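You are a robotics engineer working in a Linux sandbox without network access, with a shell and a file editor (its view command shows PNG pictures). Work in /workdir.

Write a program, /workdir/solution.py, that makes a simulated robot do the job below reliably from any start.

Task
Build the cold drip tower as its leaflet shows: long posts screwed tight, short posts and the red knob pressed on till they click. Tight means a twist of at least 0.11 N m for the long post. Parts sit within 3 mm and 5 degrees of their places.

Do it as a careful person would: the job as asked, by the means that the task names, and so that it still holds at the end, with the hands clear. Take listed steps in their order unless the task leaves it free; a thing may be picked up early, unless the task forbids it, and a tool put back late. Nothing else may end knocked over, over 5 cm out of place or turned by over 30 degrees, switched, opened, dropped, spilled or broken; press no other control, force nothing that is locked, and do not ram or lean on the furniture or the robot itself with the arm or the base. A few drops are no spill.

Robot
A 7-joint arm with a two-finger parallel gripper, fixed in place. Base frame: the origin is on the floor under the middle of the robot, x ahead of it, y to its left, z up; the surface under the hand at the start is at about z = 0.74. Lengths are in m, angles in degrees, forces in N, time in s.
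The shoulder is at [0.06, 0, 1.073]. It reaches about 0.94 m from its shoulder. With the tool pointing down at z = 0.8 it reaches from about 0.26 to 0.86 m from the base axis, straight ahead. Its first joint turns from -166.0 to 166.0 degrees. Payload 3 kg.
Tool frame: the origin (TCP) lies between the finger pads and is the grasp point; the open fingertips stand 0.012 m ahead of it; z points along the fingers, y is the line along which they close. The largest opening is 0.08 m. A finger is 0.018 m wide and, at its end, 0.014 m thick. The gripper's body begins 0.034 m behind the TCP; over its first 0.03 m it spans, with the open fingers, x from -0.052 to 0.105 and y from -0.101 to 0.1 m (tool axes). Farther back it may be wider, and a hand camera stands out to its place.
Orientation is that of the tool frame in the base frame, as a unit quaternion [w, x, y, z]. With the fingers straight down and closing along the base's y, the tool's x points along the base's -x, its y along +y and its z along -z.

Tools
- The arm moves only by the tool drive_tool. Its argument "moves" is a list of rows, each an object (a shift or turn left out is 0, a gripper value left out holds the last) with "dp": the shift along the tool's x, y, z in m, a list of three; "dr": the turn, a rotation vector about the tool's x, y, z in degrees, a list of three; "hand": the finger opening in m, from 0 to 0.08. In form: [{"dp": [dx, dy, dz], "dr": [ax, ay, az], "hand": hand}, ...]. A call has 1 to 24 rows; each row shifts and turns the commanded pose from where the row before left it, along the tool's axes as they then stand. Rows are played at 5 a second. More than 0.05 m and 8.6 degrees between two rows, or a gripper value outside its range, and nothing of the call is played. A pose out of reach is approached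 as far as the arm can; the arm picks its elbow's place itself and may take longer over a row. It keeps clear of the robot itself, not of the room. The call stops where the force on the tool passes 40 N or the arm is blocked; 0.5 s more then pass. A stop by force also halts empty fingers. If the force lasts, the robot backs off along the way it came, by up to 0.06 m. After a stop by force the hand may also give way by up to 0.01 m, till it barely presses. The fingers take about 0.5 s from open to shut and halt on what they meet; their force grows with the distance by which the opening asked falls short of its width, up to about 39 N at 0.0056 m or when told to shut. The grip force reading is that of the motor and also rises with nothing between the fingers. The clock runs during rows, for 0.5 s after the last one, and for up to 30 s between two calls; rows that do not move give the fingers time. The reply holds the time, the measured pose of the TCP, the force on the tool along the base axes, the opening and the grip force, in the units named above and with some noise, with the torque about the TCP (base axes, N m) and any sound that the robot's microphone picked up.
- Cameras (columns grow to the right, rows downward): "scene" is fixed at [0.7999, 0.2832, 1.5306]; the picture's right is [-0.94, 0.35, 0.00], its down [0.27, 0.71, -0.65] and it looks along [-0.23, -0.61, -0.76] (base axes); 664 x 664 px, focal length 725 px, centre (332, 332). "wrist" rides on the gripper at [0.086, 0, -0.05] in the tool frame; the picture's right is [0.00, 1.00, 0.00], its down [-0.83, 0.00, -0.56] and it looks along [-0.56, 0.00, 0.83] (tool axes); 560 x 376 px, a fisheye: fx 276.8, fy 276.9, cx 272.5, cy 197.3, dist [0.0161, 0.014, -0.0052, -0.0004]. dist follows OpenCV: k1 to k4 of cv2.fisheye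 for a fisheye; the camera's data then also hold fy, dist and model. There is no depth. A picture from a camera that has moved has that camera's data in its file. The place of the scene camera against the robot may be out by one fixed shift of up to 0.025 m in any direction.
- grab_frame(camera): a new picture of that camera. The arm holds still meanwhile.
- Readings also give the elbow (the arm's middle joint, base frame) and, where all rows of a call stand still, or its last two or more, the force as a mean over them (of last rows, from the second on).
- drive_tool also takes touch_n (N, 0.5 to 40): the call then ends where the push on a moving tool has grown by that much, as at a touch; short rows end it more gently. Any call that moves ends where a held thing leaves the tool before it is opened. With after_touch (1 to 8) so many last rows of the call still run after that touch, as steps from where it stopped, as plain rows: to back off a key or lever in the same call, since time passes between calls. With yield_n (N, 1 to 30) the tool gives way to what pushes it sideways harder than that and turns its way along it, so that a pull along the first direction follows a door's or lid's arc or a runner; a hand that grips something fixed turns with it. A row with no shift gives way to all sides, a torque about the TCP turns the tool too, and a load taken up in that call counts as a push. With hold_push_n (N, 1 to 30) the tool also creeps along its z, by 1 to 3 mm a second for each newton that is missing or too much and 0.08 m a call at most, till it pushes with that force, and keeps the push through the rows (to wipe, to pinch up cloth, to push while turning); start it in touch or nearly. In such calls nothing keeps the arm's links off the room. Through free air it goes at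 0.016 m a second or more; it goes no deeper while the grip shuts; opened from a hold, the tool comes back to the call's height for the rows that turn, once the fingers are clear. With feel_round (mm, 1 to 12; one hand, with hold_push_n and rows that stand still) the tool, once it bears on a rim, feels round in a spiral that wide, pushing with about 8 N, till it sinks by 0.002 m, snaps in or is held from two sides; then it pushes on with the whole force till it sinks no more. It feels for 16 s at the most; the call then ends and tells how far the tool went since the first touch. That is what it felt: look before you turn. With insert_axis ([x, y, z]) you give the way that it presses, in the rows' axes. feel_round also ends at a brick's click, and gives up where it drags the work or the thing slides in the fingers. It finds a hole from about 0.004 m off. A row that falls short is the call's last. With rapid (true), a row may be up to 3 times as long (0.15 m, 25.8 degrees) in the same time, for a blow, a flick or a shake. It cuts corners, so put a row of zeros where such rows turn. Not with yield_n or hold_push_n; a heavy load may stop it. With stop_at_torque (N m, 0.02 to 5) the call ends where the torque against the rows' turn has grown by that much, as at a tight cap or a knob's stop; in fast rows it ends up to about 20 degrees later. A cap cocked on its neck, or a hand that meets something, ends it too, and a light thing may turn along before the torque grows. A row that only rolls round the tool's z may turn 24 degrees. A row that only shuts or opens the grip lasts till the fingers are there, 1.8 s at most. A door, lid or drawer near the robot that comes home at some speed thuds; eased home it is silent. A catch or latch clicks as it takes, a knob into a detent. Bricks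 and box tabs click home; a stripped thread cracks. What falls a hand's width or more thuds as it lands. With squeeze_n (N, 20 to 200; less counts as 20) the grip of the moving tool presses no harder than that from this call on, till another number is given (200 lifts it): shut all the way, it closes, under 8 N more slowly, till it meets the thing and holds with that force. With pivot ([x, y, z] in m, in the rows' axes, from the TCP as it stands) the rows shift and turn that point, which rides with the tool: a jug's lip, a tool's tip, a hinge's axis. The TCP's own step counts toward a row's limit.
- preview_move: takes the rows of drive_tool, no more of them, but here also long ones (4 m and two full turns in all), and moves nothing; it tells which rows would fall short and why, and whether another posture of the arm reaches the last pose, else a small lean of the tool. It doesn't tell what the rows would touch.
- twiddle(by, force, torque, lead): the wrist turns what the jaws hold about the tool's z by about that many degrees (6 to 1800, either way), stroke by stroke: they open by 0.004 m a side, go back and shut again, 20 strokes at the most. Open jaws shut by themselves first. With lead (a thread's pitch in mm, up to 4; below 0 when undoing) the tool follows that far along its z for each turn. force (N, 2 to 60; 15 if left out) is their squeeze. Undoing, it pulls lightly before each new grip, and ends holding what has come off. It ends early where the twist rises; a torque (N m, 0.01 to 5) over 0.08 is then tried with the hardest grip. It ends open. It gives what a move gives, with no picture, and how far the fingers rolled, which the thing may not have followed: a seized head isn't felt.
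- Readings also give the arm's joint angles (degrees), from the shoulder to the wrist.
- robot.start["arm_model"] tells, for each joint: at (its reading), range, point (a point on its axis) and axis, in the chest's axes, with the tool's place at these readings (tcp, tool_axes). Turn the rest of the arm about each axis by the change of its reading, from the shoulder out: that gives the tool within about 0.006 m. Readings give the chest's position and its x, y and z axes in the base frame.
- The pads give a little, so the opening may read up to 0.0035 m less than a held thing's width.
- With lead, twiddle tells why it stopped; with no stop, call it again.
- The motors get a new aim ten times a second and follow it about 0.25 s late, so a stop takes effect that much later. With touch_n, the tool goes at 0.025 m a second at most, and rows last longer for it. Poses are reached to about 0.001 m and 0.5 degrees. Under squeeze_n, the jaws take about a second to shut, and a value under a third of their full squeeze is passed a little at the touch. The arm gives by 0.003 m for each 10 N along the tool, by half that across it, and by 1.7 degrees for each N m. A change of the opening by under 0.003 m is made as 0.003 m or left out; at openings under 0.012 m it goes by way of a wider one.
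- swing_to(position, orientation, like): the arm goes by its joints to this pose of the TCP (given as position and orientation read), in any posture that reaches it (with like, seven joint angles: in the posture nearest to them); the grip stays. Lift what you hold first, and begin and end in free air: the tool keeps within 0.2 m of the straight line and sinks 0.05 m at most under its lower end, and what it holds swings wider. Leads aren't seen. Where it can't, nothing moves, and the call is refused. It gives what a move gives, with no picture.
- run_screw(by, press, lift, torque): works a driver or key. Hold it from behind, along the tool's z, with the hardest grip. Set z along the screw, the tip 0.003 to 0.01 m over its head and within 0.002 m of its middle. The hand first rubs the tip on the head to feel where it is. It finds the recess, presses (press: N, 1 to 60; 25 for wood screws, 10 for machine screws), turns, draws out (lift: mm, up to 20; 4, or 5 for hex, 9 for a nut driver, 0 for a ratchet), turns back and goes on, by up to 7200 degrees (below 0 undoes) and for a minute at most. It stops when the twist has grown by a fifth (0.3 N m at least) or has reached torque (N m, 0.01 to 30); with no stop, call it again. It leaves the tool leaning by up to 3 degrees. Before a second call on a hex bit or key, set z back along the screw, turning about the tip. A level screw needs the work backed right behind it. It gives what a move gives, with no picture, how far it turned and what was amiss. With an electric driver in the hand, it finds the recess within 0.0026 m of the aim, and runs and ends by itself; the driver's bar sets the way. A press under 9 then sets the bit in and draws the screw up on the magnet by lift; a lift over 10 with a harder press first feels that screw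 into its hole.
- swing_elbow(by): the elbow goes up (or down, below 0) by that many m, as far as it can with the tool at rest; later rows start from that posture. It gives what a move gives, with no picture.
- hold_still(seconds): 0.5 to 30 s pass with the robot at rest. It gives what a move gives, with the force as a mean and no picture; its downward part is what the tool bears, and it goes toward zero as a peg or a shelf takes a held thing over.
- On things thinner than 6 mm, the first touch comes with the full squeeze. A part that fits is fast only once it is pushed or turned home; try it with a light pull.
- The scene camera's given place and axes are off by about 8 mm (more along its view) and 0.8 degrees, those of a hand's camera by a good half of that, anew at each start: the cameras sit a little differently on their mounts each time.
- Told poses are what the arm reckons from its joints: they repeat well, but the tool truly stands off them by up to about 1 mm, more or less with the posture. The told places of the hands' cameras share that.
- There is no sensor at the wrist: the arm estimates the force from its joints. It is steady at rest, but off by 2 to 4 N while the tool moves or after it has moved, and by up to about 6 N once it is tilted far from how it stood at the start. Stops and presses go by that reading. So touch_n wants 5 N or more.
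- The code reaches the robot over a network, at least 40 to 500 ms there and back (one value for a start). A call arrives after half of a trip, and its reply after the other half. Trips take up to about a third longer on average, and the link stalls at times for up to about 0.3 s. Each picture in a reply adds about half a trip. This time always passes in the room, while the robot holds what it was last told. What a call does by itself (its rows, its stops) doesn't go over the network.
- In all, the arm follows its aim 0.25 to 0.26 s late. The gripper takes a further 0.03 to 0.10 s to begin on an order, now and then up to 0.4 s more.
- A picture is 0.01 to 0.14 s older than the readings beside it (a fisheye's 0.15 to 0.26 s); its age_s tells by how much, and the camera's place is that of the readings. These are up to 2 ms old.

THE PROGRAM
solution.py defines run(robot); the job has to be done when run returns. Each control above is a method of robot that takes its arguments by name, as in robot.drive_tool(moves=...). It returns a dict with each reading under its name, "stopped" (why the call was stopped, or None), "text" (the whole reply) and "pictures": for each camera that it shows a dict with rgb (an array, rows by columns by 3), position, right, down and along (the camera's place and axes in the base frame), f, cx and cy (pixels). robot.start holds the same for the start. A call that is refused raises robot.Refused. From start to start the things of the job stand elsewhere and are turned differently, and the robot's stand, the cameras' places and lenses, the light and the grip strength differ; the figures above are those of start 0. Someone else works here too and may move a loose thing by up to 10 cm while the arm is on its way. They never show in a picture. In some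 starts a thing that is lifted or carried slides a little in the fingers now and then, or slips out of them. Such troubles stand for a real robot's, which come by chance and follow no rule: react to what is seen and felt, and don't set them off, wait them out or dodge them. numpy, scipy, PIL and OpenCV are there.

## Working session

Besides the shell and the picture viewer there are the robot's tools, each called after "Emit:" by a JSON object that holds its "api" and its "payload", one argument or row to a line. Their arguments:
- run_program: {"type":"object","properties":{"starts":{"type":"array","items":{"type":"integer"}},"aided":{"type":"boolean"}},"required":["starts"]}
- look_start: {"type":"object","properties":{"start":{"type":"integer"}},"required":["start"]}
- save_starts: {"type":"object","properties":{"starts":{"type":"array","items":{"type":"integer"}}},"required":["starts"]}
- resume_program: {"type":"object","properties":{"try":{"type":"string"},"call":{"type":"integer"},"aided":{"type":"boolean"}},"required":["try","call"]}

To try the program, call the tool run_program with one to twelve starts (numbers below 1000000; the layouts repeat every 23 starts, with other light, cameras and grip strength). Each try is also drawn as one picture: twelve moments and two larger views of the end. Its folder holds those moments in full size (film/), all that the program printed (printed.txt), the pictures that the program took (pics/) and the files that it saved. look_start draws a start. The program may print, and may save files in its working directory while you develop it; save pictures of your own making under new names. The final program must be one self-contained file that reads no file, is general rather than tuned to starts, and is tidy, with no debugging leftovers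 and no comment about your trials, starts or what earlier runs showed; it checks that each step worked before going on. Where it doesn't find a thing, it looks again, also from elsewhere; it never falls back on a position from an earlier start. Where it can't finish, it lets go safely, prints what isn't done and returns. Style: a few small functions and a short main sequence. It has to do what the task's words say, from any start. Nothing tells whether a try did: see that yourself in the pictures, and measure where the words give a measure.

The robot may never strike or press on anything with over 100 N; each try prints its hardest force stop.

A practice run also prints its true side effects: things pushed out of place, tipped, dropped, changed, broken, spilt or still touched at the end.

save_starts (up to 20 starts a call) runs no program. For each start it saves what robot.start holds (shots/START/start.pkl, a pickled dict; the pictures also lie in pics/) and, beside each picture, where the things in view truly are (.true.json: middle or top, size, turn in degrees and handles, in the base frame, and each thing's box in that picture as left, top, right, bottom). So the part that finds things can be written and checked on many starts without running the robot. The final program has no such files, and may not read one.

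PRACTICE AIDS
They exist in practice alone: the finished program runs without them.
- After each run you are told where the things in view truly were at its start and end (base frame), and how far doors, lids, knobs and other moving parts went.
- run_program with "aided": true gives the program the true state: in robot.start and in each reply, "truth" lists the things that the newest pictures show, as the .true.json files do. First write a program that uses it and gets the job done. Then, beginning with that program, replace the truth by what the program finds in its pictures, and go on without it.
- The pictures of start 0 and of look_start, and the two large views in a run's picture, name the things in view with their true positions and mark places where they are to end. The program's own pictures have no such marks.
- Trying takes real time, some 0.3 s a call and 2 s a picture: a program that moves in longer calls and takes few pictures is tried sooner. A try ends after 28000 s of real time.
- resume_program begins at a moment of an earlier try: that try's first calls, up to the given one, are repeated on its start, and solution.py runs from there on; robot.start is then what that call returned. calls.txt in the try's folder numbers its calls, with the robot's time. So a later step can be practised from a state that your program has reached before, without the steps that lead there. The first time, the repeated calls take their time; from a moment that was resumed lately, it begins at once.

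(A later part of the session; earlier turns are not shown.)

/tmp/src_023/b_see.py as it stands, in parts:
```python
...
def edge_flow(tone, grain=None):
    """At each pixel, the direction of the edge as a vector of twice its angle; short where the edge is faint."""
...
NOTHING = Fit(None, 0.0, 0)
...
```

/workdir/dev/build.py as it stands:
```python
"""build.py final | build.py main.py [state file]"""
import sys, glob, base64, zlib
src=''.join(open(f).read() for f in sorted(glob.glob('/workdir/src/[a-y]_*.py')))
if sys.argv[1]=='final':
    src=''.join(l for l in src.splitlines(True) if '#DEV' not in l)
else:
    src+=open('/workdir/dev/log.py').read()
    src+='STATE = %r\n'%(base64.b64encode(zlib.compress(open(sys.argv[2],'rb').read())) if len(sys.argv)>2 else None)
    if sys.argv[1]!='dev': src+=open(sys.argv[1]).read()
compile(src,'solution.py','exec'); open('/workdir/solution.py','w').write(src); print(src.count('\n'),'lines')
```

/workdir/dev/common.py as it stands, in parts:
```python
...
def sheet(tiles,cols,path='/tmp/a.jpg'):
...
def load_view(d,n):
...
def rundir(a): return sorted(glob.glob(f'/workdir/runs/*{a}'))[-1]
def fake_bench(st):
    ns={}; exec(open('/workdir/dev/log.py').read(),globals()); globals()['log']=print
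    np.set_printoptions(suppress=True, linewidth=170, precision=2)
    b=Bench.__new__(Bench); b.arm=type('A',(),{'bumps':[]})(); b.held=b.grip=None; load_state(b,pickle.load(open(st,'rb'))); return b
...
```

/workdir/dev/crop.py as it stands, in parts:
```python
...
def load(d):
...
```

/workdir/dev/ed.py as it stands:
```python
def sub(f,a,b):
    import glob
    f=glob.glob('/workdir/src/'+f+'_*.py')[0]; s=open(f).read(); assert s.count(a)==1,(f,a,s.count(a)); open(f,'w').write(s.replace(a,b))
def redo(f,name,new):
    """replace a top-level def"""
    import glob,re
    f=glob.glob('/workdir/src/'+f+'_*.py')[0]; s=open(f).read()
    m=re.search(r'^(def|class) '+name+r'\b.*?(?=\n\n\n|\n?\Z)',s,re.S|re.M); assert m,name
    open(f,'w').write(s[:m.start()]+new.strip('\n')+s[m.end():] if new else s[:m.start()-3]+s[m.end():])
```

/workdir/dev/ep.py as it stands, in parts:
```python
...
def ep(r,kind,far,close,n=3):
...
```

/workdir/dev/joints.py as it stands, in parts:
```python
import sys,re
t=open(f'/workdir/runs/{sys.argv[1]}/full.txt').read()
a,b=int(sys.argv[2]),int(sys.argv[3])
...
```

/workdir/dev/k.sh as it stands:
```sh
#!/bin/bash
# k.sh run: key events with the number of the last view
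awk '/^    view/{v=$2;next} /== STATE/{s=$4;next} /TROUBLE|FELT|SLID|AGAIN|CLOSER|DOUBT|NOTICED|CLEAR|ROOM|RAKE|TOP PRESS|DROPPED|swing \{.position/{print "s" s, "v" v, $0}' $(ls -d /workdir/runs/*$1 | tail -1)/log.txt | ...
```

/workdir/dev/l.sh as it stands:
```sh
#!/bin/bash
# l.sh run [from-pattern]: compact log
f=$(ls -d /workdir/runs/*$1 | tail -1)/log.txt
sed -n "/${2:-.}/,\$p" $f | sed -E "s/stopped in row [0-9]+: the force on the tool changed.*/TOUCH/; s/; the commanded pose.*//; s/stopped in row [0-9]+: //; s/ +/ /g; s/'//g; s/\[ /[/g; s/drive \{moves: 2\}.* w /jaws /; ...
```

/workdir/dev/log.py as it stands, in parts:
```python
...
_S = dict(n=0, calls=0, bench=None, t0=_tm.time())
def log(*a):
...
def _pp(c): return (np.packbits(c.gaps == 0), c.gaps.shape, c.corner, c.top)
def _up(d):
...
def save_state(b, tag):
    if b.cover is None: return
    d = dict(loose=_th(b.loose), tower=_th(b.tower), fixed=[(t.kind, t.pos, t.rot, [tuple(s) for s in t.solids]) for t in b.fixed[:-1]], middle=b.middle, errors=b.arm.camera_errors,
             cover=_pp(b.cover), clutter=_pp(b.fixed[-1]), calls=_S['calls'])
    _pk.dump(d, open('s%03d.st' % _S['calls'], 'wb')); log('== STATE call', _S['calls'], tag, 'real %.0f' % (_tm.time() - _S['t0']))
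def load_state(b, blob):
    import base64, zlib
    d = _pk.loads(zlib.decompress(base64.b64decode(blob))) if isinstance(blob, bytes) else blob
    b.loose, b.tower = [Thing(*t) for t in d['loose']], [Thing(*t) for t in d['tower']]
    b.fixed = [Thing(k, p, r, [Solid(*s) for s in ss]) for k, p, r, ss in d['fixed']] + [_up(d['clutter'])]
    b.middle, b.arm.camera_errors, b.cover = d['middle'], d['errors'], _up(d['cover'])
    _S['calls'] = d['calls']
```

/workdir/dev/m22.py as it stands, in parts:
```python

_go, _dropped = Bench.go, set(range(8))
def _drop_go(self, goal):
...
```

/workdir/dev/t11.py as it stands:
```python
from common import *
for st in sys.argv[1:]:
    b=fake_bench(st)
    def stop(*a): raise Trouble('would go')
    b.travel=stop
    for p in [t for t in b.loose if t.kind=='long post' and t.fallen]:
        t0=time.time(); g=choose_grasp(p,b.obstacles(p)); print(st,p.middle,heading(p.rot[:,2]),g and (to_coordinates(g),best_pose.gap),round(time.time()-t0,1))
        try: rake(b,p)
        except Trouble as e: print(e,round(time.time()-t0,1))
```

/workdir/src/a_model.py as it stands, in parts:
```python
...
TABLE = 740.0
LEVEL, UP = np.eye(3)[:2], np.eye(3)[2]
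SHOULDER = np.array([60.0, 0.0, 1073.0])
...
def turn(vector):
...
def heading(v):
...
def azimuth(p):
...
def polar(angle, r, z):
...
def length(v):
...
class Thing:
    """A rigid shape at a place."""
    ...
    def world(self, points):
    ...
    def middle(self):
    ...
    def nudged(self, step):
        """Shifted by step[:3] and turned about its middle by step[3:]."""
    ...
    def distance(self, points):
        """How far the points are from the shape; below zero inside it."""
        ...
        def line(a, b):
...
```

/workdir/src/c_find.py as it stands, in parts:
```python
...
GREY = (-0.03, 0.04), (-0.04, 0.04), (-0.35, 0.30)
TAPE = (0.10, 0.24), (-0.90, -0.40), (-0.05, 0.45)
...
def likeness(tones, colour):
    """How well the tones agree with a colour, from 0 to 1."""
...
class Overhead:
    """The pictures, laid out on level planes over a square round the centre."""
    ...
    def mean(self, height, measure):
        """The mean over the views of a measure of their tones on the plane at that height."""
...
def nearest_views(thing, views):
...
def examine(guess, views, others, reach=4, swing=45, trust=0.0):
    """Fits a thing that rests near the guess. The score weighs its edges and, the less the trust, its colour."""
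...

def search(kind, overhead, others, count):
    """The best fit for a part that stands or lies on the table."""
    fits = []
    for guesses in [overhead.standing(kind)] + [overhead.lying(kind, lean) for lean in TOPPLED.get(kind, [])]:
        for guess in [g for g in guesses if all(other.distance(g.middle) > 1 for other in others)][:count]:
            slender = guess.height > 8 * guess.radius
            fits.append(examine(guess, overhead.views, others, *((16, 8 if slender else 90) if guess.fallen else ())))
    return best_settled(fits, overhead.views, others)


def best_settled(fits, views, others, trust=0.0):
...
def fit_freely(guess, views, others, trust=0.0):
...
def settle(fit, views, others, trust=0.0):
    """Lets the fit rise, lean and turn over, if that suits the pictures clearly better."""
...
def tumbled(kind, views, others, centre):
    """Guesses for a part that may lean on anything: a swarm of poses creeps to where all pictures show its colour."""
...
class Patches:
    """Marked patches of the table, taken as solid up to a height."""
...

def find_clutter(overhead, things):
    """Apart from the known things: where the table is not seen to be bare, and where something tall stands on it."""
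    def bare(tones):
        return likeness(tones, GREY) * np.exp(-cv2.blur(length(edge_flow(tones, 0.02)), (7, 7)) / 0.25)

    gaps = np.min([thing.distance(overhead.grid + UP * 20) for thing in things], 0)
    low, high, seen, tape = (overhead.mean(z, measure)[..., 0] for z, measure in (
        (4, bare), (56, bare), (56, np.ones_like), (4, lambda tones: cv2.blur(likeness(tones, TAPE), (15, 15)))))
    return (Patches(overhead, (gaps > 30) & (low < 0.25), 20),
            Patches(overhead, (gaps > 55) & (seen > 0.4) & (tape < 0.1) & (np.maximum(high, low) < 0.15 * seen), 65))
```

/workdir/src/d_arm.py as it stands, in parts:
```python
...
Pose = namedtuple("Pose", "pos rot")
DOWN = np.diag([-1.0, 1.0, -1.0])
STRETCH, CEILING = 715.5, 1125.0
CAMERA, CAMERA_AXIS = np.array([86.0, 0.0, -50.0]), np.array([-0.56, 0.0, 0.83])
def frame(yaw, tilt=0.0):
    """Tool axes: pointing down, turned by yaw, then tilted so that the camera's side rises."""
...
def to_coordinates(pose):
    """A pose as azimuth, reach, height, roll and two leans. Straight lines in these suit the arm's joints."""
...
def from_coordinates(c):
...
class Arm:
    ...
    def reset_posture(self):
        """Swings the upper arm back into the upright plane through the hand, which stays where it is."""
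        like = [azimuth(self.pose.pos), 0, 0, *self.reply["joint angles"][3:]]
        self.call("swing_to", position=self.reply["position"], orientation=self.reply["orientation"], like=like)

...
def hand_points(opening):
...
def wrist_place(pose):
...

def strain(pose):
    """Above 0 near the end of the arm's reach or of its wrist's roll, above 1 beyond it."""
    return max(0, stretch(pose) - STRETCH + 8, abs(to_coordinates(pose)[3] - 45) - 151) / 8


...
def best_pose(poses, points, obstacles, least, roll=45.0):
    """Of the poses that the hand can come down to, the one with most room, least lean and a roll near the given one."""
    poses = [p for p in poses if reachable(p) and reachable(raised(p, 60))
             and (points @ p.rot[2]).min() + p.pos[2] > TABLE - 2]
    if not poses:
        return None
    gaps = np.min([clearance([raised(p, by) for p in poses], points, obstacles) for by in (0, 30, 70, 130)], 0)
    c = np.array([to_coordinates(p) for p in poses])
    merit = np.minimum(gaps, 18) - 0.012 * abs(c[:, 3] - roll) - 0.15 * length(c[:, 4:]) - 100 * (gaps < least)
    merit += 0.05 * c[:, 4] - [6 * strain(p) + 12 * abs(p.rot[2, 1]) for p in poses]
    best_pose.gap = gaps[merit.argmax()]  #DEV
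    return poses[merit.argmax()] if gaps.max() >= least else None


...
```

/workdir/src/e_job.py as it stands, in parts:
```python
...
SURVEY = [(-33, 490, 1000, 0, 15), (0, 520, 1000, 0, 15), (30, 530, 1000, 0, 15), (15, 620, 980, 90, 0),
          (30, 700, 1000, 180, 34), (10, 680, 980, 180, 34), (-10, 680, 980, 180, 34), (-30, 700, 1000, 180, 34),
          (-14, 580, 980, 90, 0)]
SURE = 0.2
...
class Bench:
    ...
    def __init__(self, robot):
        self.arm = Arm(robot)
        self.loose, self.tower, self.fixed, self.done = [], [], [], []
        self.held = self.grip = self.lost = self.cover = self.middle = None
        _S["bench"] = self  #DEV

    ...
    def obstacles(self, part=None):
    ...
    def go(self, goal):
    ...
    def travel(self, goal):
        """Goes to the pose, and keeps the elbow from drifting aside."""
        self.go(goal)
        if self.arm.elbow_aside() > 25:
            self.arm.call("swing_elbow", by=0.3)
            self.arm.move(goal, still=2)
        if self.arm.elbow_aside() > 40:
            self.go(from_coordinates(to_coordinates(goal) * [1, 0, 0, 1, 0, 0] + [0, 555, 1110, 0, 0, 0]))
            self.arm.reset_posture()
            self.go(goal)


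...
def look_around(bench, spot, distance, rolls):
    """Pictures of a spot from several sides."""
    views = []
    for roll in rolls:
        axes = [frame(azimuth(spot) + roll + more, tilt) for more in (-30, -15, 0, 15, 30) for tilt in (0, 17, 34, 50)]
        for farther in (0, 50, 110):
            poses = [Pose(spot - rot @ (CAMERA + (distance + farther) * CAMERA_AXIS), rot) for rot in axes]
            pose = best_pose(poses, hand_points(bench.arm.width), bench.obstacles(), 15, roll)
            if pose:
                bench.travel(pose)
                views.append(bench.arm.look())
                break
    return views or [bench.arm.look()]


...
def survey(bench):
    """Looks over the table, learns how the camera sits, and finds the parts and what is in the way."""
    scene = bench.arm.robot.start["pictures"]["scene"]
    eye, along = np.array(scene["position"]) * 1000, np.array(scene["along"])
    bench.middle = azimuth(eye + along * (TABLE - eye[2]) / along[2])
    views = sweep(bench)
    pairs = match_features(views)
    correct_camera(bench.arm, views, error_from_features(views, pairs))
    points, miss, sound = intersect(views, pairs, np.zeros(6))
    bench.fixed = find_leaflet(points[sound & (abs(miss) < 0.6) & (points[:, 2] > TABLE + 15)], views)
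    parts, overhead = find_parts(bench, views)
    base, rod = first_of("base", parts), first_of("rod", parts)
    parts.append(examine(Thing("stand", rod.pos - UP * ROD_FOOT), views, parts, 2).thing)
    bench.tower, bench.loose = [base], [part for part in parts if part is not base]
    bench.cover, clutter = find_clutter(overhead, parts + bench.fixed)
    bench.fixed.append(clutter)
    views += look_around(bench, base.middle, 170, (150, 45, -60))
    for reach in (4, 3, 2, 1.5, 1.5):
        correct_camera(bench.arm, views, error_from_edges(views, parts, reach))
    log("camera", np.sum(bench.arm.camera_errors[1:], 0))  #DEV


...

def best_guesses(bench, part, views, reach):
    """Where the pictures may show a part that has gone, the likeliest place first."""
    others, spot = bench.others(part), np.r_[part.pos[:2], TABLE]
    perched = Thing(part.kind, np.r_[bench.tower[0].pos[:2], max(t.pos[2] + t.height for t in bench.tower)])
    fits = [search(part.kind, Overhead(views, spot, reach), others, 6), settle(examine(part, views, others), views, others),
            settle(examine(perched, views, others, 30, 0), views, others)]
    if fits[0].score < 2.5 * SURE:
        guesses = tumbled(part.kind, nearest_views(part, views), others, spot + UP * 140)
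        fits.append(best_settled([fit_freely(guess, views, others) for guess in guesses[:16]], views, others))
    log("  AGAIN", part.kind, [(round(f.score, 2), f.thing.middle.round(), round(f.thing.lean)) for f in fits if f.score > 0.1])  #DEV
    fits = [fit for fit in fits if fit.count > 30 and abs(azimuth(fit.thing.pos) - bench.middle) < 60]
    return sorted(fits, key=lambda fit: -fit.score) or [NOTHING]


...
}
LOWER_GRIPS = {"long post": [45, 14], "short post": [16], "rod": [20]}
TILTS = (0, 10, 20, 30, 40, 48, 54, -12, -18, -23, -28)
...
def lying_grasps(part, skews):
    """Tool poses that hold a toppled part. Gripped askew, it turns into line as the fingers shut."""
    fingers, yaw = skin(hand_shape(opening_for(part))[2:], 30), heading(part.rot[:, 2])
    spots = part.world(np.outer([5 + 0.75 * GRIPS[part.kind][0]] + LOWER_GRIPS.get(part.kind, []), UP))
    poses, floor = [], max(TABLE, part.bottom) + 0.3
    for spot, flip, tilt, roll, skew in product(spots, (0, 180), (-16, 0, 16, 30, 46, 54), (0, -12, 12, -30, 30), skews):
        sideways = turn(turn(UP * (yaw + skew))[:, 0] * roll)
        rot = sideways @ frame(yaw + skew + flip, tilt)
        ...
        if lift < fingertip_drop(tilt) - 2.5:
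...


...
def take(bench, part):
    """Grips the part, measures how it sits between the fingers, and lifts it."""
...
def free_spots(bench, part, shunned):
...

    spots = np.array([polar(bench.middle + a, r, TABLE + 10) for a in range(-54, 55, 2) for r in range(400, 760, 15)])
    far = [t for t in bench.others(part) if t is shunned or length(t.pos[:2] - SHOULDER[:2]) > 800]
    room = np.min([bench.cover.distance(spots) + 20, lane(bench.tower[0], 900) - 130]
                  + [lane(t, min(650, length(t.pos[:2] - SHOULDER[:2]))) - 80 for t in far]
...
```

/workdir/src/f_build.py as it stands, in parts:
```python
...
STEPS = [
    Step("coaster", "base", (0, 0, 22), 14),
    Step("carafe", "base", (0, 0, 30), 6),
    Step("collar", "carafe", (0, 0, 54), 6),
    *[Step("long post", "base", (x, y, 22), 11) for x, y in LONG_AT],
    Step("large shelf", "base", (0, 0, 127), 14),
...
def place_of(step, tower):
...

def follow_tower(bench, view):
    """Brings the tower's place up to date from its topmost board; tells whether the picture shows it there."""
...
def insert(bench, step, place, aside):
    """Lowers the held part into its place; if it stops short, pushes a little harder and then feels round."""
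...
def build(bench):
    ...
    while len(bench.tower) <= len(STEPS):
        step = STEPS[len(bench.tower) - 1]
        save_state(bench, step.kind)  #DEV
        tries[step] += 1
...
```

```bash
cd /workdir && python - <<'E'
import sys; sys.path.insert(0,'dev')
from ed import *
sub('d','''def strain(pose):''','''def wrist_bend(pose):
    """How much more steeply the hand points down than the forearm. Near 0 two joints line up, and the arm swings about."""
    wrist = wrist_place(pose) - SHOULDER
    cosine = (wrist @ wrist + FOREARM ** 2 - UPPER_ARM ** 2) / (2 * length(wrist) * FOREARM)
    upright = turn(UP * heading(wrist))[:, ::2]
    return heading(wrist @ upright) - np.degrees(np.arccos(min(1, cosine))) - 12 - heading(pose.rot[:, 2] @ upright)


def strain(pose):''')
sub('d','STRETCH, CEILING = 715.5, 1125.0','UPPER_ARM, FOREARM, STRETCH, CEILING = 326.6, 392.7, 715.5, 1125.0')
sub('d','[6 * strain(p) + 12 * abs(p.rot[2, 1]) for p in poses]','[6 * strain(p) + 12 * abs(p.rot[2, 1]) + 0.3 * max(0, 12 - wrist_bend(p)) for p in poses]')
sub('d','like = [azimuth(self.pose.pos), 0, 0, *self.reply["joint angles"][3:]]','like = [azimuth(self.pose.pos), 6, 0, 108, 0, 65, -45]')
sub('e','self.go(from_coordinates(to_coordinates(goal) * [1, 0, 0, 1, 0, 0] + [0, 555, 1110, 0, 0, 0]))','self.go(from_coordinates([azimuth(goal.pos), 590, 1090, 45, 0, 0]))')
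sub('e','''            pose = best_pose(poses, hand_points(bench.arm.width), bench.obstacles(), 15, roll)''','''            pose = best_pose([p for p in poses if wrist_bend(p) > 10], hand_points(bench.arm.width), bench.obstacles(), 15, roll)''')
E
cd dev; cat > t13.py <<'E'
from common import *
import re
print([round(wrist_bend(Pose(polar(a,r,z),frame(a+roll,t)))) for a,r,z,roll,t in SURVEY])
for f in sorted(glob.glob('/workdir/runs/02[03]*/log.txt')):
    out=[]
    for l in open(f):
        m=re.match(r'(take.*|bring) \[(.*)\]',l)
        if m:
            c=np.array(m[2].split(),float); w=wrist_bend(from_coordinates(c))
            if w<20: out.append((m[1],c[1],c[4],c[5],round(w)))
    J=np.array([eval(x) for x in re.findall(r'joint angles: (.*)',open(f.replace('log.txt','full.txt')).read())])
    print(f.split('/')[3],[tuple(map(str,o)) for o in out],'j3',abs(J[:,2]).max(),abs(J[:,2]).argmax(),'j5',abs(J[:,4]).max(),abs(J[:,4]).argmax())
E
python t13.py | tr -d "'"
```

```text
[69, 71, 71, 54, 10, 6, 6, 10, 51]
020_start1 [(take carafe, 351.6, 0.0, -0.0, 6), (take amber glass, 449.3, 0.0, -0.0, 16), (take short post, 469.8, 0.0, -0.0, 19), (take short post, 420.3, 0.0, -0.0, 15), (take short post, 443.5, -15.3, 4.7, -15), (take short post, 396.5, -7.4, -14.2, -5)] j3 143.5 267 j5 60.8 244
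020_start102 [(bring, 460.3, 0.1, 0.1, 18), (take carafe, 440.7, 0.0, -0.0, 14), (take short post, 448.6, 0.0, -0.0, 17), (take short post, 393.2, 0.0, -0.0, 12), (take short post, 460.4, 0.0, -0.0, 18)] j3 36.6 6 j5 42.7 6
020_start105 [(take carafe, 434.5, 0.0, -0.0, 13), (take spreader, 877.1, -38.4, 12.3, 13), (take short post, 472.7, 0.0, -0.0, 19), (take short post, 447.9, 0.0, -0.0, 17), (take small shelf, 453.2, 0.0, -0.0, 12), (take lid, 352.3, 0.0, -0.0, 2), (bring, 400.1, 0.1, 0.2, 7), (take lid, 401.0, 0.0, -0.0, 7), (bring, 399.9, 0.1, 0.1, 7), (take lid, 401.5, 0.0, -0.0, 7)] j3 160.6 377 j5 60.6 362
020_start12 [(take spreader, 876.1, -38.4, -12.3, 13), (take coaster, 483.8, 0.0, -0.0, 15), (take collar, 488.8, 0.0, -0.0, 16)] j3 45.3 263 j5 72.7 154
020_start2 [(take coaster, 524.7, 0.0, -0.0, 19), (take amber glass, 887.4, -40.0, 0.0, 14), (take spreader, 853.4, -30.0, 0.0, 20), (take short post, 451.4, 0.0, -0.0, 17), (take short post, 462.4, 0.0, -0.0, 18)] j3 38.0 230 j5 51.6 141
020_start20 [(take coaster, 459.5, 0.0, -0.0, 12), (take amber glass, 891.1, -38.4, -12.3, 19), (take short post, 476.4, 0.0, -0.0, 19), (take short post, 446.6, 0.0, -0.0, 17), (take short post, 338.5, 0.0, -0.0, 8), (take short post, 396.6, 0.0, -0.0, 13), (take lid, 874.3, -39.5, 6.7, 11), (take knob, 505.2, 0.0, -0.0, 17)] j3 38.9 264 j5 53.0 132
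023_start1 [(take carafe, 351.6, 0.0, 0.0, 6), (take amber glass, 449.3, 0.0, 0.0, 16), (take short post, 469.8, -0.0, -0.0, 19), (take short post, 420.3, 0.0, 0.0, 15), (take small shelf, 482.9, 0.0, 0.0, 15), (take small shelf, 482.7, 0.0, 0.0, 15), (take small shelf, 523.4, 0.0, 0.0, 19), (take blue glass, 892.6, -48.0, 0.0, 4)] j3 39.9 75 j5 61.9 362
023_start102 [(take carafe, 440.7, -0.0, -0.0, 14), (take short post, 393.2, 0.0, 0.0, 12), (take short post, 448.6, -0.0, 0.0, 17), (take short post, 460.4, -0.0, 0.0, 18)] j3 41.7 177 j5 61.5 303
023_start12 [(bring, 504.8, -0.4, -0.2, 19), (take spreader, 876.3, -38.4, -12.3, 13), (take coaster, 483.8, -0.0, -0.0, 15), (take collar, 488.8, 0.0, 0.0, 16), (take short post, 441.2, -0.0, -0.0, 16), (take short post, 447.4, -0.0, -0.0, 17)] j3 34.5 4 j5 52.3 41
023_start6 [(bring, 460.1, 0.0, 0.1, 18), (take coaster, 418.9, -0.0, -0.0, 8), (take amber glass, 452.2, 0.0, 0.0, 16), (take short post, 430.1, -0.0, -0.0, 15), (take short post, 459.5, -0.0, 0.0, 18), (take lid, 424.2, 0.0, -0.0, 9)] j3 31.9 190 j5 42.0 182
023_start8 [(take carafe, 469.3, -0.0, 0.0, 17)] j3 32.2 4 j5 38.5 4
023_start9 [(take coaster, 389.6, 0.0, -0.0, 5), (take collar, 353.2, 0.0, 0.0, 2), (take filter, 451.6, 0.0, 0.0, 15), (take short post, 424.1, -0.0, 0.0, 15), (take short post, 461.7, -0.0, 0.0, 18), (take short post, 480.8, -0.0, -0.0, 20), (take knob, 472.5, -0.0, 0.0, 14)] j3 33.7 4 j5 39.5 4
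```

```bash
cd /workdir && dev/k.sh 020_start105 | tail -8; dev/l.sh 020_start105 "STATE.*lid" | cut -c1-1500 | head -5
```

```text
s418 v120 TROUBLE the lid does not go into its place
s418 v121 SLID 0.24 0.24 0.43 [-1.6 -2.6 2.2]
s418 v125 TOWER AGAIN 0.49 [-1. 0.4 0. ]
s455 v129 FELT
s455 v129 TROUBLE the lid does not go into its place
s455 v130 SLID 0.13 0.23 0.43 [-1.5 -2.4 2.2]
s455 v134 TOWER AGAIN 0.51 [-0.9 0.6 0. ]
s492 v138 FELT
== STATE call 418 lid real 839| take lid [13.9 352.3 759.5 45. 0. 0 ] 99.0| #420 jaws 80.1 | view 117| seen 0.73 [-0.3 0.3 0 ]| #423 {touch_n: 7} [401.7 85.2 759.4] F [-0.5, 1.5, 2.6] w 80.1 | view 118| at [0.1 0.1 -0.1] 0.52 [-0.5 0.1 0 ]| #425 jaws 55.8 | view 119| shut 0.49 [-0.6 0.7 -0.1]| bring [21.3 605.8 1004.3 52.2 0.1 0.2] 28.64| view 120| grip 0.51 0.51 0.43 [0.2 -0.1 0.1]| tower 0.66 [0.2 0.1] 0.14| carrier 0.47 [-0.8 -1. ]| #431 {touch_n: 6} [624.5 219.1 1028.6] F [1.7, 2.0, 2.8] w 55.6 TOUCH| down [0.9 0.1 24.4]| #432 {touch_n: 8} [624.7 218.7 1028.3] F [2.5, 1.4, 2.4] w 55.6 TOUCH| down [1.1 -0.3 24.1]| FELT| #433 {hold_push_n: 8, feel_round: 3} [626.2 218. 1027.8] F [-0.3, 2.3, 8.0] w 55.4 | down [2.6 -0.9 23.6]| TROUBLE the lid does not go into its place| spot room 59.99| bring [12.5 400.1 759.3 46.8 0.1 0.2] 73.19| view 121| SLID 0.24 0.24 0.43 [-1.6 -2.6 2.2]| #439 {touch_n: 6.0} [450.7 86.8 759.8] F [-0.1, 1.7, 1.9] w 55.4 TOUCH| down [-0.6 -0.6 2.5]| #440 jaws 69.5 | view 122| set 0.69 [0.6 2. 0. ]| view 123| view 124| view 125| TOWER AGAIN 0.49 [-1. 0.4 0. ]
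== STATE call 455 lid real 970| take lid [12.8 401. 759.5 45. 0. 0 ] 70.69| #457 jaws 79.6 | view 126| seen 0.7 [0.4 -0.2 0 ]| #460 {touch_n: 7} [451.3 88.4 759.2] F [0.0, 1.5, 1.1] w 79.6 | view 127| at [-0.1 -0.3 -0.3] 0.53 [-0.2 0.4 0 ]| #462 jaws 55.9 | view 128| shut 0.52 [-0.3 0.6 0 ]| bring [21.3 603.9 1004.2 50.6 0.1 0.1] 29.08| view 129| grip 0.51 0.51 0.41 [0.1 0 0.1]| tower 0.67 [1.1 -0.4] 0.35| carrier 0.48 [-0.1 -0.1]| #468 {touch_n: 6} [623.7 218.3 1027.6] F [0.5, 0.2, 3.4] w 55.6 TOUCH| down [0.1 -0.3 23.4]| #469 {touch_n: 8} [624.4 217.7 1027.6] F [0.1, 0.5, 4.1] w 55.6 TOUCH| down [0.8 -0.9 23.4]| FELT| #470 {hold_push_n: 8, feel_round: 3} [624.2 219.7 1026.9] F [0.0, 0.7, 8.5] w 55.6 | down [0.6 1.1 22.7]| TROUBLE the lid does not go into its place| spot room 60.1| bring [12.4 399.9 759.2 45.3 0.1 0.1] 73.27| view 130| SLID 0.13 0.23 0.43 [-1.5 -2.4 2.2]| #476 {touch_n: 6.0} [451.1 86.4 759.6] F [0.5, 0.6, 2.7] w 55.6 TOUCH| down [0.5 -0.1 2.4]| #477 jaws 69.5 | view 131| set 0.67 [1.3 1.3 0 ]| view 132| view 133| view 134| TOWER AGAIN 0.51 [-0.9 0.6 0. ]
== STATE call 492 lid real 1098| take lid [12.7 401.5 759.5 45. 0. 0 ] 70.79| #496 jaws 79.6 | view 135| seen 0.72 [-0.2 -0.1 0 ]| #499 {touch_n: 7} [450.4 87.7 758.8] F [0.2, 1.5, 2.2] w 79.6 | view 136| at [-1.1 -0.4 -0.7] 0.48 [-0.6 0.2 0 ]| #501 jaws 55.9 | view 137| shut 0.5 [-0.9 1.2 -0.1]| bring [21.2 603.2 1003.8 50.4 -0.1 0.4] 29.21| view 138| grip 0.51 0.51 0.51 [0.1 -0.1 0. ]| tower 0.66 [1. -0.5] 0.31| carrier 0.48 [0 0.1]| #509 {touch_n: 6} [623.6 218.3 1027.7] F [-0.4, 0.2, 2.4] w 55.6 TOUCH| down [0.4 0.6 23.9]| #510 {touch_n: 8} [623.7 217.6 1027.1] F [0.4, 0.4, 1.0] w 55.6 TOUCH| down [0.5 -0.1 23.3]| FELT| #511 {hold_push_n: 8, feel_round: 3} [622.8 218.7 1003.7] F [1.0, 1.5, 3.7] w 55.4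 it sank and bears again, or is held from two sides| down [-0.1 1.6 0 ]| #512 jaws 69.4 | view 139| tower 0.64 [-0.1 0.1] -0.03| placed 0.65 [-0.4 0.3 0.1] 0.13
== STATE call 515 knob real 1207| take knob [52.2 595.3 755. 45. 0. 0 ] 85.0| #520 jaws 43.3 | view 140| seen 0.63 [-0.4 0.2 0 ]| #523 {touch_n: 7} [424.3 471. 755.6] F [0.4, 0.6, 2.0] w 43.3 | view 141| at [0. 0.2 0.6] 0.75 [-0.2 0.1 0. ]| #525 jaws 20.7 | view 142| shut 0.74 [-0.2 0.5 0. ]| bring [21.3 606.3 1016.8 45.5 0 0. ] 5.8| view 143| grip 0.73 0.73 0.7 [-0.1 0.1 0.1]| tower 0.66 [0 0.4] 0.05| carrier 0.26 [0 0.1]| #534 {touch_n: 6} [625.2 220.5 1019.2] F [-1.0, 1.0, 3.0] w 20.7 TOUCH| down [0.6 -0.4 2.5]| #535 {touch_n: 28} [625.9 221.5 1018. ] F [-2.2, 1.8, 6.4] w 20.7 SNAP TOUCH| #536 jaws 32.6 | view 144| tower 0.59 [0. -0.2] -0.07| placed 0.65 [0.5 0.2 0. ] 0.06
== STATE call 539 end real 1255| 
```

```bash
cd /workdir && for r in 1 12 102 6 9; do echo $r $(grep -E "FELT|rod top|TOP PRESS|DOUBT" runs/023_start$r/log.txt); done; python - <<'E'
import sys; sys.path.insert(0,'dev')
from ed import *
sub('e','for r in range(400, 760, 15)]','for r in range(430, 760, 15)]')
redo('e','best_guesses','''
def guesses_on_tower(bench, part, views):
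    """Fits for a part that has come down on the tower: on a board, on its top, or askew in its own place."""
    kind, others = part.kind, bench.others(part)
    tops = [board.world(UP * board.solids[0].z1) for board in bench.tower if not board.round]
    fits = [search(kind, Overhead(views, top, 80), others, 4) for top in tops]
    perched = Thing(kind, np.r_[tops[0][:2], max(t.pos[2] + t.height for t in bench.tower)])
    fits.append(settle(examine(perched, views, others, 30, 0), views, others))
    place = place_of(next_step(bench), bench.tower)
    if place.kind == kind:
        tips = [turn(UP * angle) @ [[lean / 4, 0], [0, lean], [lean / 3, 0]] for angle in range(0, 360, 45) for lean in (12, 26)]
        fits.append(best_settled([fit_freely(place.nudged(tip.T.ravel()), views, others) for tip in tips], views, others))
    return fits


def best_guesses(bench, part, views, reach):
    """Where the pictures may show a part that has gone, the likeliest place first."""
    others, spot = bench.others(part), np.r_[part.pos[:2], TABLE]
    fits = [search(part.kind, Overhead(views, spot, reach), others, 6, [bench.cover])]
    if fits[0].score < 2.5 * SURE:
        guesses = tumbled(part.kind, nearest_views(part, views), others, spot + UP * 140)
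        fits.append(best_settled([fit_freely(guess, views, others) for guess in guesses[:16]], views, others))
        fits += guesses_on_tower(bench, part, views)
    log("  AGAIN", part.kind, [(i, round(f.score, 2), f.thing.middle.round(), round(f.thing.lean)) for i, f in enumerate(fits) if f.score > 0.1])  #DEV
    fits = [fit for fit in fits if fit.count > 30 and abs(azimuth(fit.thing.pos) - bench.middle) < 60]
    return sorted(fits, key=lambda fit: -fit.score) or [NOTHING]
''')
sub('f','''def follow_tower(''','''def next_step(bench):
    return STEPS[len(bench.tower) - 1]


def follow_tower(''')
sub('f','''        step = STEPS[len(bench.tower) - 1]
''','''        step = next_step(bench)
''')
E
cd dev; cat > t14.py <<'E'
from common import *
tiles=[]
for r in sys.argv[1:]:
    d=rundir(r); b=fake_bench(sorted(glob.glob(d+'/s*.st'))[0]); vs=[load_view(d,i) for i in range(9)]
    o=Overhead(vs,polar(b.middle,600,TABLE),620); im=np.clip(np.exp(o.mean(4,lambda t:t))*130-25,0,255).astype('u1')[:,:,::-1].copy()
    for p,c in ((b.cover,(0,0,255)),(b.fixed[-1],(255,0,0))): cv2.drawContours(im,cv2.findContours((p.gaps==0).astype('u1'),cv2.RETR_LIST,1)[0],-1,c,1)
    for a in (-60,60): cv2.line(im,*[tuple(((polar(b.middle+a,r,0)[:2]-o.grid[0,0,:2])/2.5).astype(int)) for r in (250,900)],(0,255,0))
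    tiles.append(im)
sheet(tiles,3)
E
python t14.py 022_start108 023_start12 023_start9
```

```text
1 rod top 0.44 0.5 [0.4 0.2 0. ] rod top 0.42 0.42 [ 0.6 1.3 -0. ] DOUBT
12 rod top 0.42 0.42 [ 0.3 -0.7 0. ] rod top 0.34 0.29 [-0.4 0.6 0. ]
102 rod top 0.56 0.56 [-0.5 1. 0. ] rod top 0.41 0.41 [-0.2 1.3 0. ]
6 rod top 0.44 0.44 [-0.1 0.3 0. ] rod top 0.39 0.36 [-0.6 1.3 0. ]
9 rod top 0.46 0.46 [-0.3 0.1 0. ] rod top 0.32 0.31 [0.3 0.2 0. ]
```

View /tmp/a.jpg

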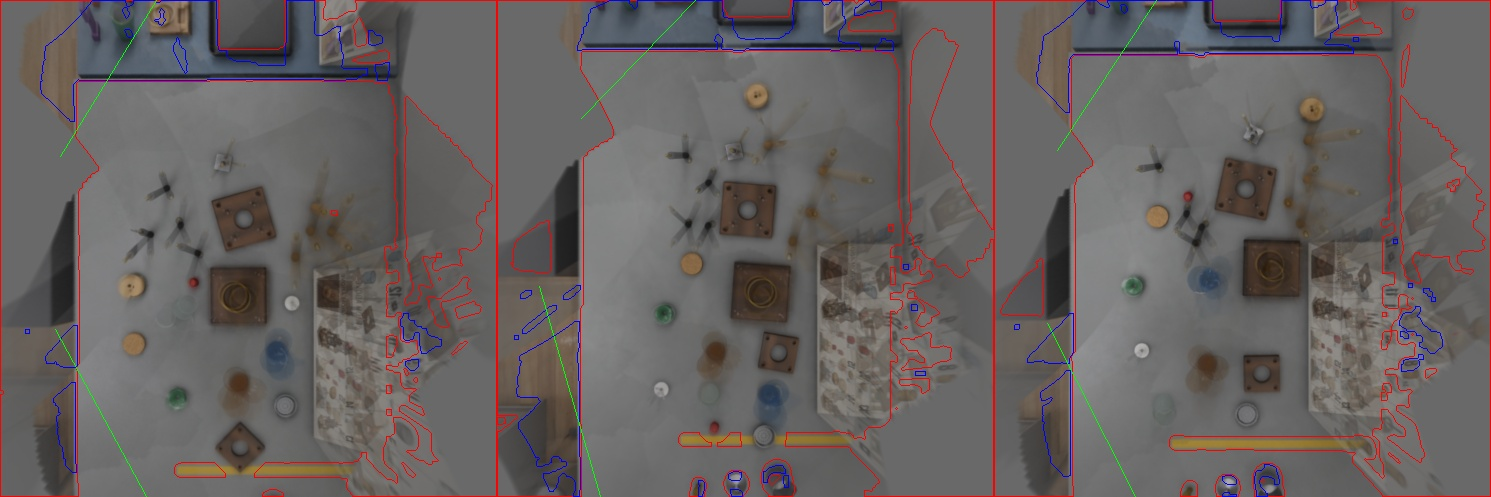

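```bash
cd /workdir && python - <<'E'
import sys; sys.path.insert(0,'dev')
from ed import *
redo('c','find_clutter','''
def find_clutter(overhead, things):
    """Apart from the known things: where the table is not seen to be free, where it is taped, and what is tall on it."""
    def bare(tones):
        return likeness(tones, GREY) * np.exp(-cv2.blur(length(edge_flow(tones, 0.02)), (7, 7)) / 0.25)

    gaps = np.min([thing.distance(overhead.grid + UP * 20) for thing in things], 0)
    low, high, seen, tape = (overhead.mean(z, measure)[..., 0] for z, measure in (
        (4, bare), (56, bare), (56, np.ones_like), (4, lambda tones: cv2.blur(likeness(tones, TAPE), (15, 15)))))
    return (Patches(overhead, (gaps > 30) & (tape < 0.1) & (low < 0.25), 300), Patches(overhead, tape > 0.2, 20),
            Patches(overhead, (gaps > 55) & (seen > 0.4) & (tape < 0.1) & (np.maximum(high, low) < 0.15 * seen), 65))
''')
sub('c','''def search(kind, overhead, others, count):
    """The best fit for a part that stands or lies on the table."""''','''def search(kind, overhead, others, count, barred=()):
    """The best fit for a part that stands or lies on the plane, outside the barred places."""''')
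sub('c','for other in others)][:count]','for other in [*others, *barred])][:count]')
sub('e','bench.cover, clutter = find_clutter','bench.cover, bench.tape, clutter = find_clutter')
sub('e','self.cover = self.middle = None','self.cover = self.tape = self.middle = None')
sub('e','[bench.cover.distance(spots) + 20, lane','[bench.cover.distance(spots) + 20, bench.tape.distance(spots) + 20, lane')
sub('e','abs(azimuth(fit.thing.pos) - bench.middle) < 60]','bench.cover.distance(fit.thing.middle) > 0]')
s=open('dev/log.py').read()
s=s.replace("cover=_pp(b.cover),","cover=_pp(b.cover), tape=_pp(b.tape),").replace("    _S['calls'] = d['calls']","    _S['calls'] = d['calls']; b.tape = _up(d.get('tape', d['cover']))")
open('dev/log.py','w').write(s)
E
cd dev; python ep.py "024_start108,amber glass,64,109" "024_start108,short post,168,171" "024_start108,short post,174,0,9" "024_start108,short post,147,0" 022_start102,carafe,38,53 024_start108,spreader,136,0 "024_start108,large shelf,50,53"
```

```text
024_start108,amber glass,64,109
  AGAIN amber glass [(0, 0.28, array([604., 182., 767.]), 90), (1, 0.21, array([627., 128., 902.]), 36), (2, 0.34, array([600., 178., 789.]), 90), (3, 0.18, array([626., 128., 904.]), 90), (4, 0.12, array([635., 121., 916.]), 0), (5, 0.46, array([631., 127., 896.]), 25)]
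   closer 0.51 [632.22 126.8  894.66] 25 colour 0.8 t 26
024_start108,short post,168,171
  AGAIN short post [(0, 0.21, array([598.,  89., 778.]), 0), (1, 0.32, array([609.,  53., 761.]), 28), (2, 0.53, array([603.,  79., 770.]), 90)]
   closer 0.44 [603.12  78.91 770.89] 91 colour 0.98 t 11
024_start108,short post,174,0,9
  AGAIN short post [(0, 0.18, array([ 761., -473.,  778.]), 0), (1, 0.3, array([602.,  66., 786.]), 10), (2, 0.44, array([602.,  79., 770.]), 89)]
024_start108,short post,147,0
  AGAIN short post [(0, 0.38, array([418., -17., 780.]), 6), (1, 0.58, array([666., 166., 916.]), 0), (3, 0.53, array([667., 166., 915.]), 0), (5, 0.57, array([666., 166., 916.]), 0)]
022_start102,carafe,38,53
  AGAIN carafe [(0, 0.21, array([612., 308., 746.]), 97), (1, 0.18, array([606., 213., 810.]), 100), (2, 0.26, array([605., 210., 801.]), 10), (3, 0.35, array([606., 210., 805.]), 12), (4, 0.36, array([606., 209., 805.]), 12)]
   closer 0.56 [605.83 209.29 805.07] 12 colour 0.4 t 12
024_start108,spreader,136,0
  AGAIN spreader [(2, 0.23, array([683., 201., 769.]), 0), (4, 0.52, array([639., 157., 920.]), 0), (5, 0.19, array([632., 135., 922.]), 40)]
024_start108,large shelf,50,53
  AGAIN large shelf [(1, 0.56, array([644., 108., 880.]), 30), (3, 0.11, array([661., 110., 890.]), 0), (4, 0.1, array([629., 137., 880.]), 33)]
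   closer 0.6 [643.92 108.17 880.16] 30 colour 0.88 t 24
```

```bash
cd /workdir && python - <<'E'
import sys; sys.path.insert(0,'dev')
from ed import *
sub('e','''    fits = [fit for fit in fits if fit.count > 30 and bench.cover.distance(fit.thing.middle) > 0]
''','''    barred = [bench.cover] + [other for other in others if other.kind == part.kind]
    fits = [fit for fit in fits if fit.count > 30 and all(place.distance(fit.thing.middle) > 0 for place in barred)]
''')
E
cd dev; cat > t12.py <<'E'
from ep import *
b,p,fit=ep('024_start108','short post',168,171)
d=pickle.load(open('../runs/024_start108/s971.st','rb')); k='short post'
d['loose']=[(k,fit.thing.pos,fit.thing.rot) if t[0]==k and t[2][2,2]<.5 else t for t in d['loose']]; pickle.dump(d,open('/tmp/y108.st','wb'))
E
python t12.py; sed -i "s/t.kind=='long post' and t.fallen/t.fallen/" t11.py; python t11.py /tmp/y108.st; tail -3 ../runs/024_start108/calls.txt; head -3 ../runs/024_start108/calls.txt
```

```text
  AGAIN short post [(0, 0.21, array([598.,  89., 778.]), 0), (1, 0.32, array([609.,  53., 761.]), 28), (2, 0.53, array([603.,  79., 770.]), 90)]
   closer 0.44 [603.12  78.91 770.89] 91 colour 0.98 t 11
/tmp/y108.st [603.12  78.91 770.89] 92.56263289402591 None 1.2
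the hand cannot get at the short post 9.2
983 2354.0 s drive_tool
984 2359.3 s drive_tool
985 2361.7 s drive_tool
1 3.6 s drive_tool
2 3.6 s grab_frame
3 7.9 s drive_tool
```

```bash
cd /workdir && python - <<'E'
import sys; sys.path.insert(0,'dev')
from ed import *
sub('e','"short post": [16]','"short post": [22, 7]')
sub('e','''    for spot, flip, tilt, roll, skew in product(spots, (0, 180), (-16, 0, 16, 30, 46, 54), (0, -12, 12, -30, 30), skews):''',
'''    tilts, rolls = (-35, -16, 0, 16, 30, 46, 54, 66), (0, -12, 12, -30, 30)
    for spot, flip, tilt, roll, skew in product(spots, (0, 180), tilts, rolls, skews):''')
E
cd dev; python t11.py /tmp/y108.st
```

```text
/tmp/y108.st [603.12  78.91 770.89] 92.56263289402591 (array([  5.01, 546.6 , 778.12,  88.  ,  -1.4 ,  34.98]), np.float64(7.084661986069695)) 0.7
the hand cannot get at the short post 7.6
```

```bash
cd /workdir && sed -i 's/set(range(8))/set(range(16))/' dev/m22.py; python dev/build.py dev/m22.py
```

```text
1814 lines
```

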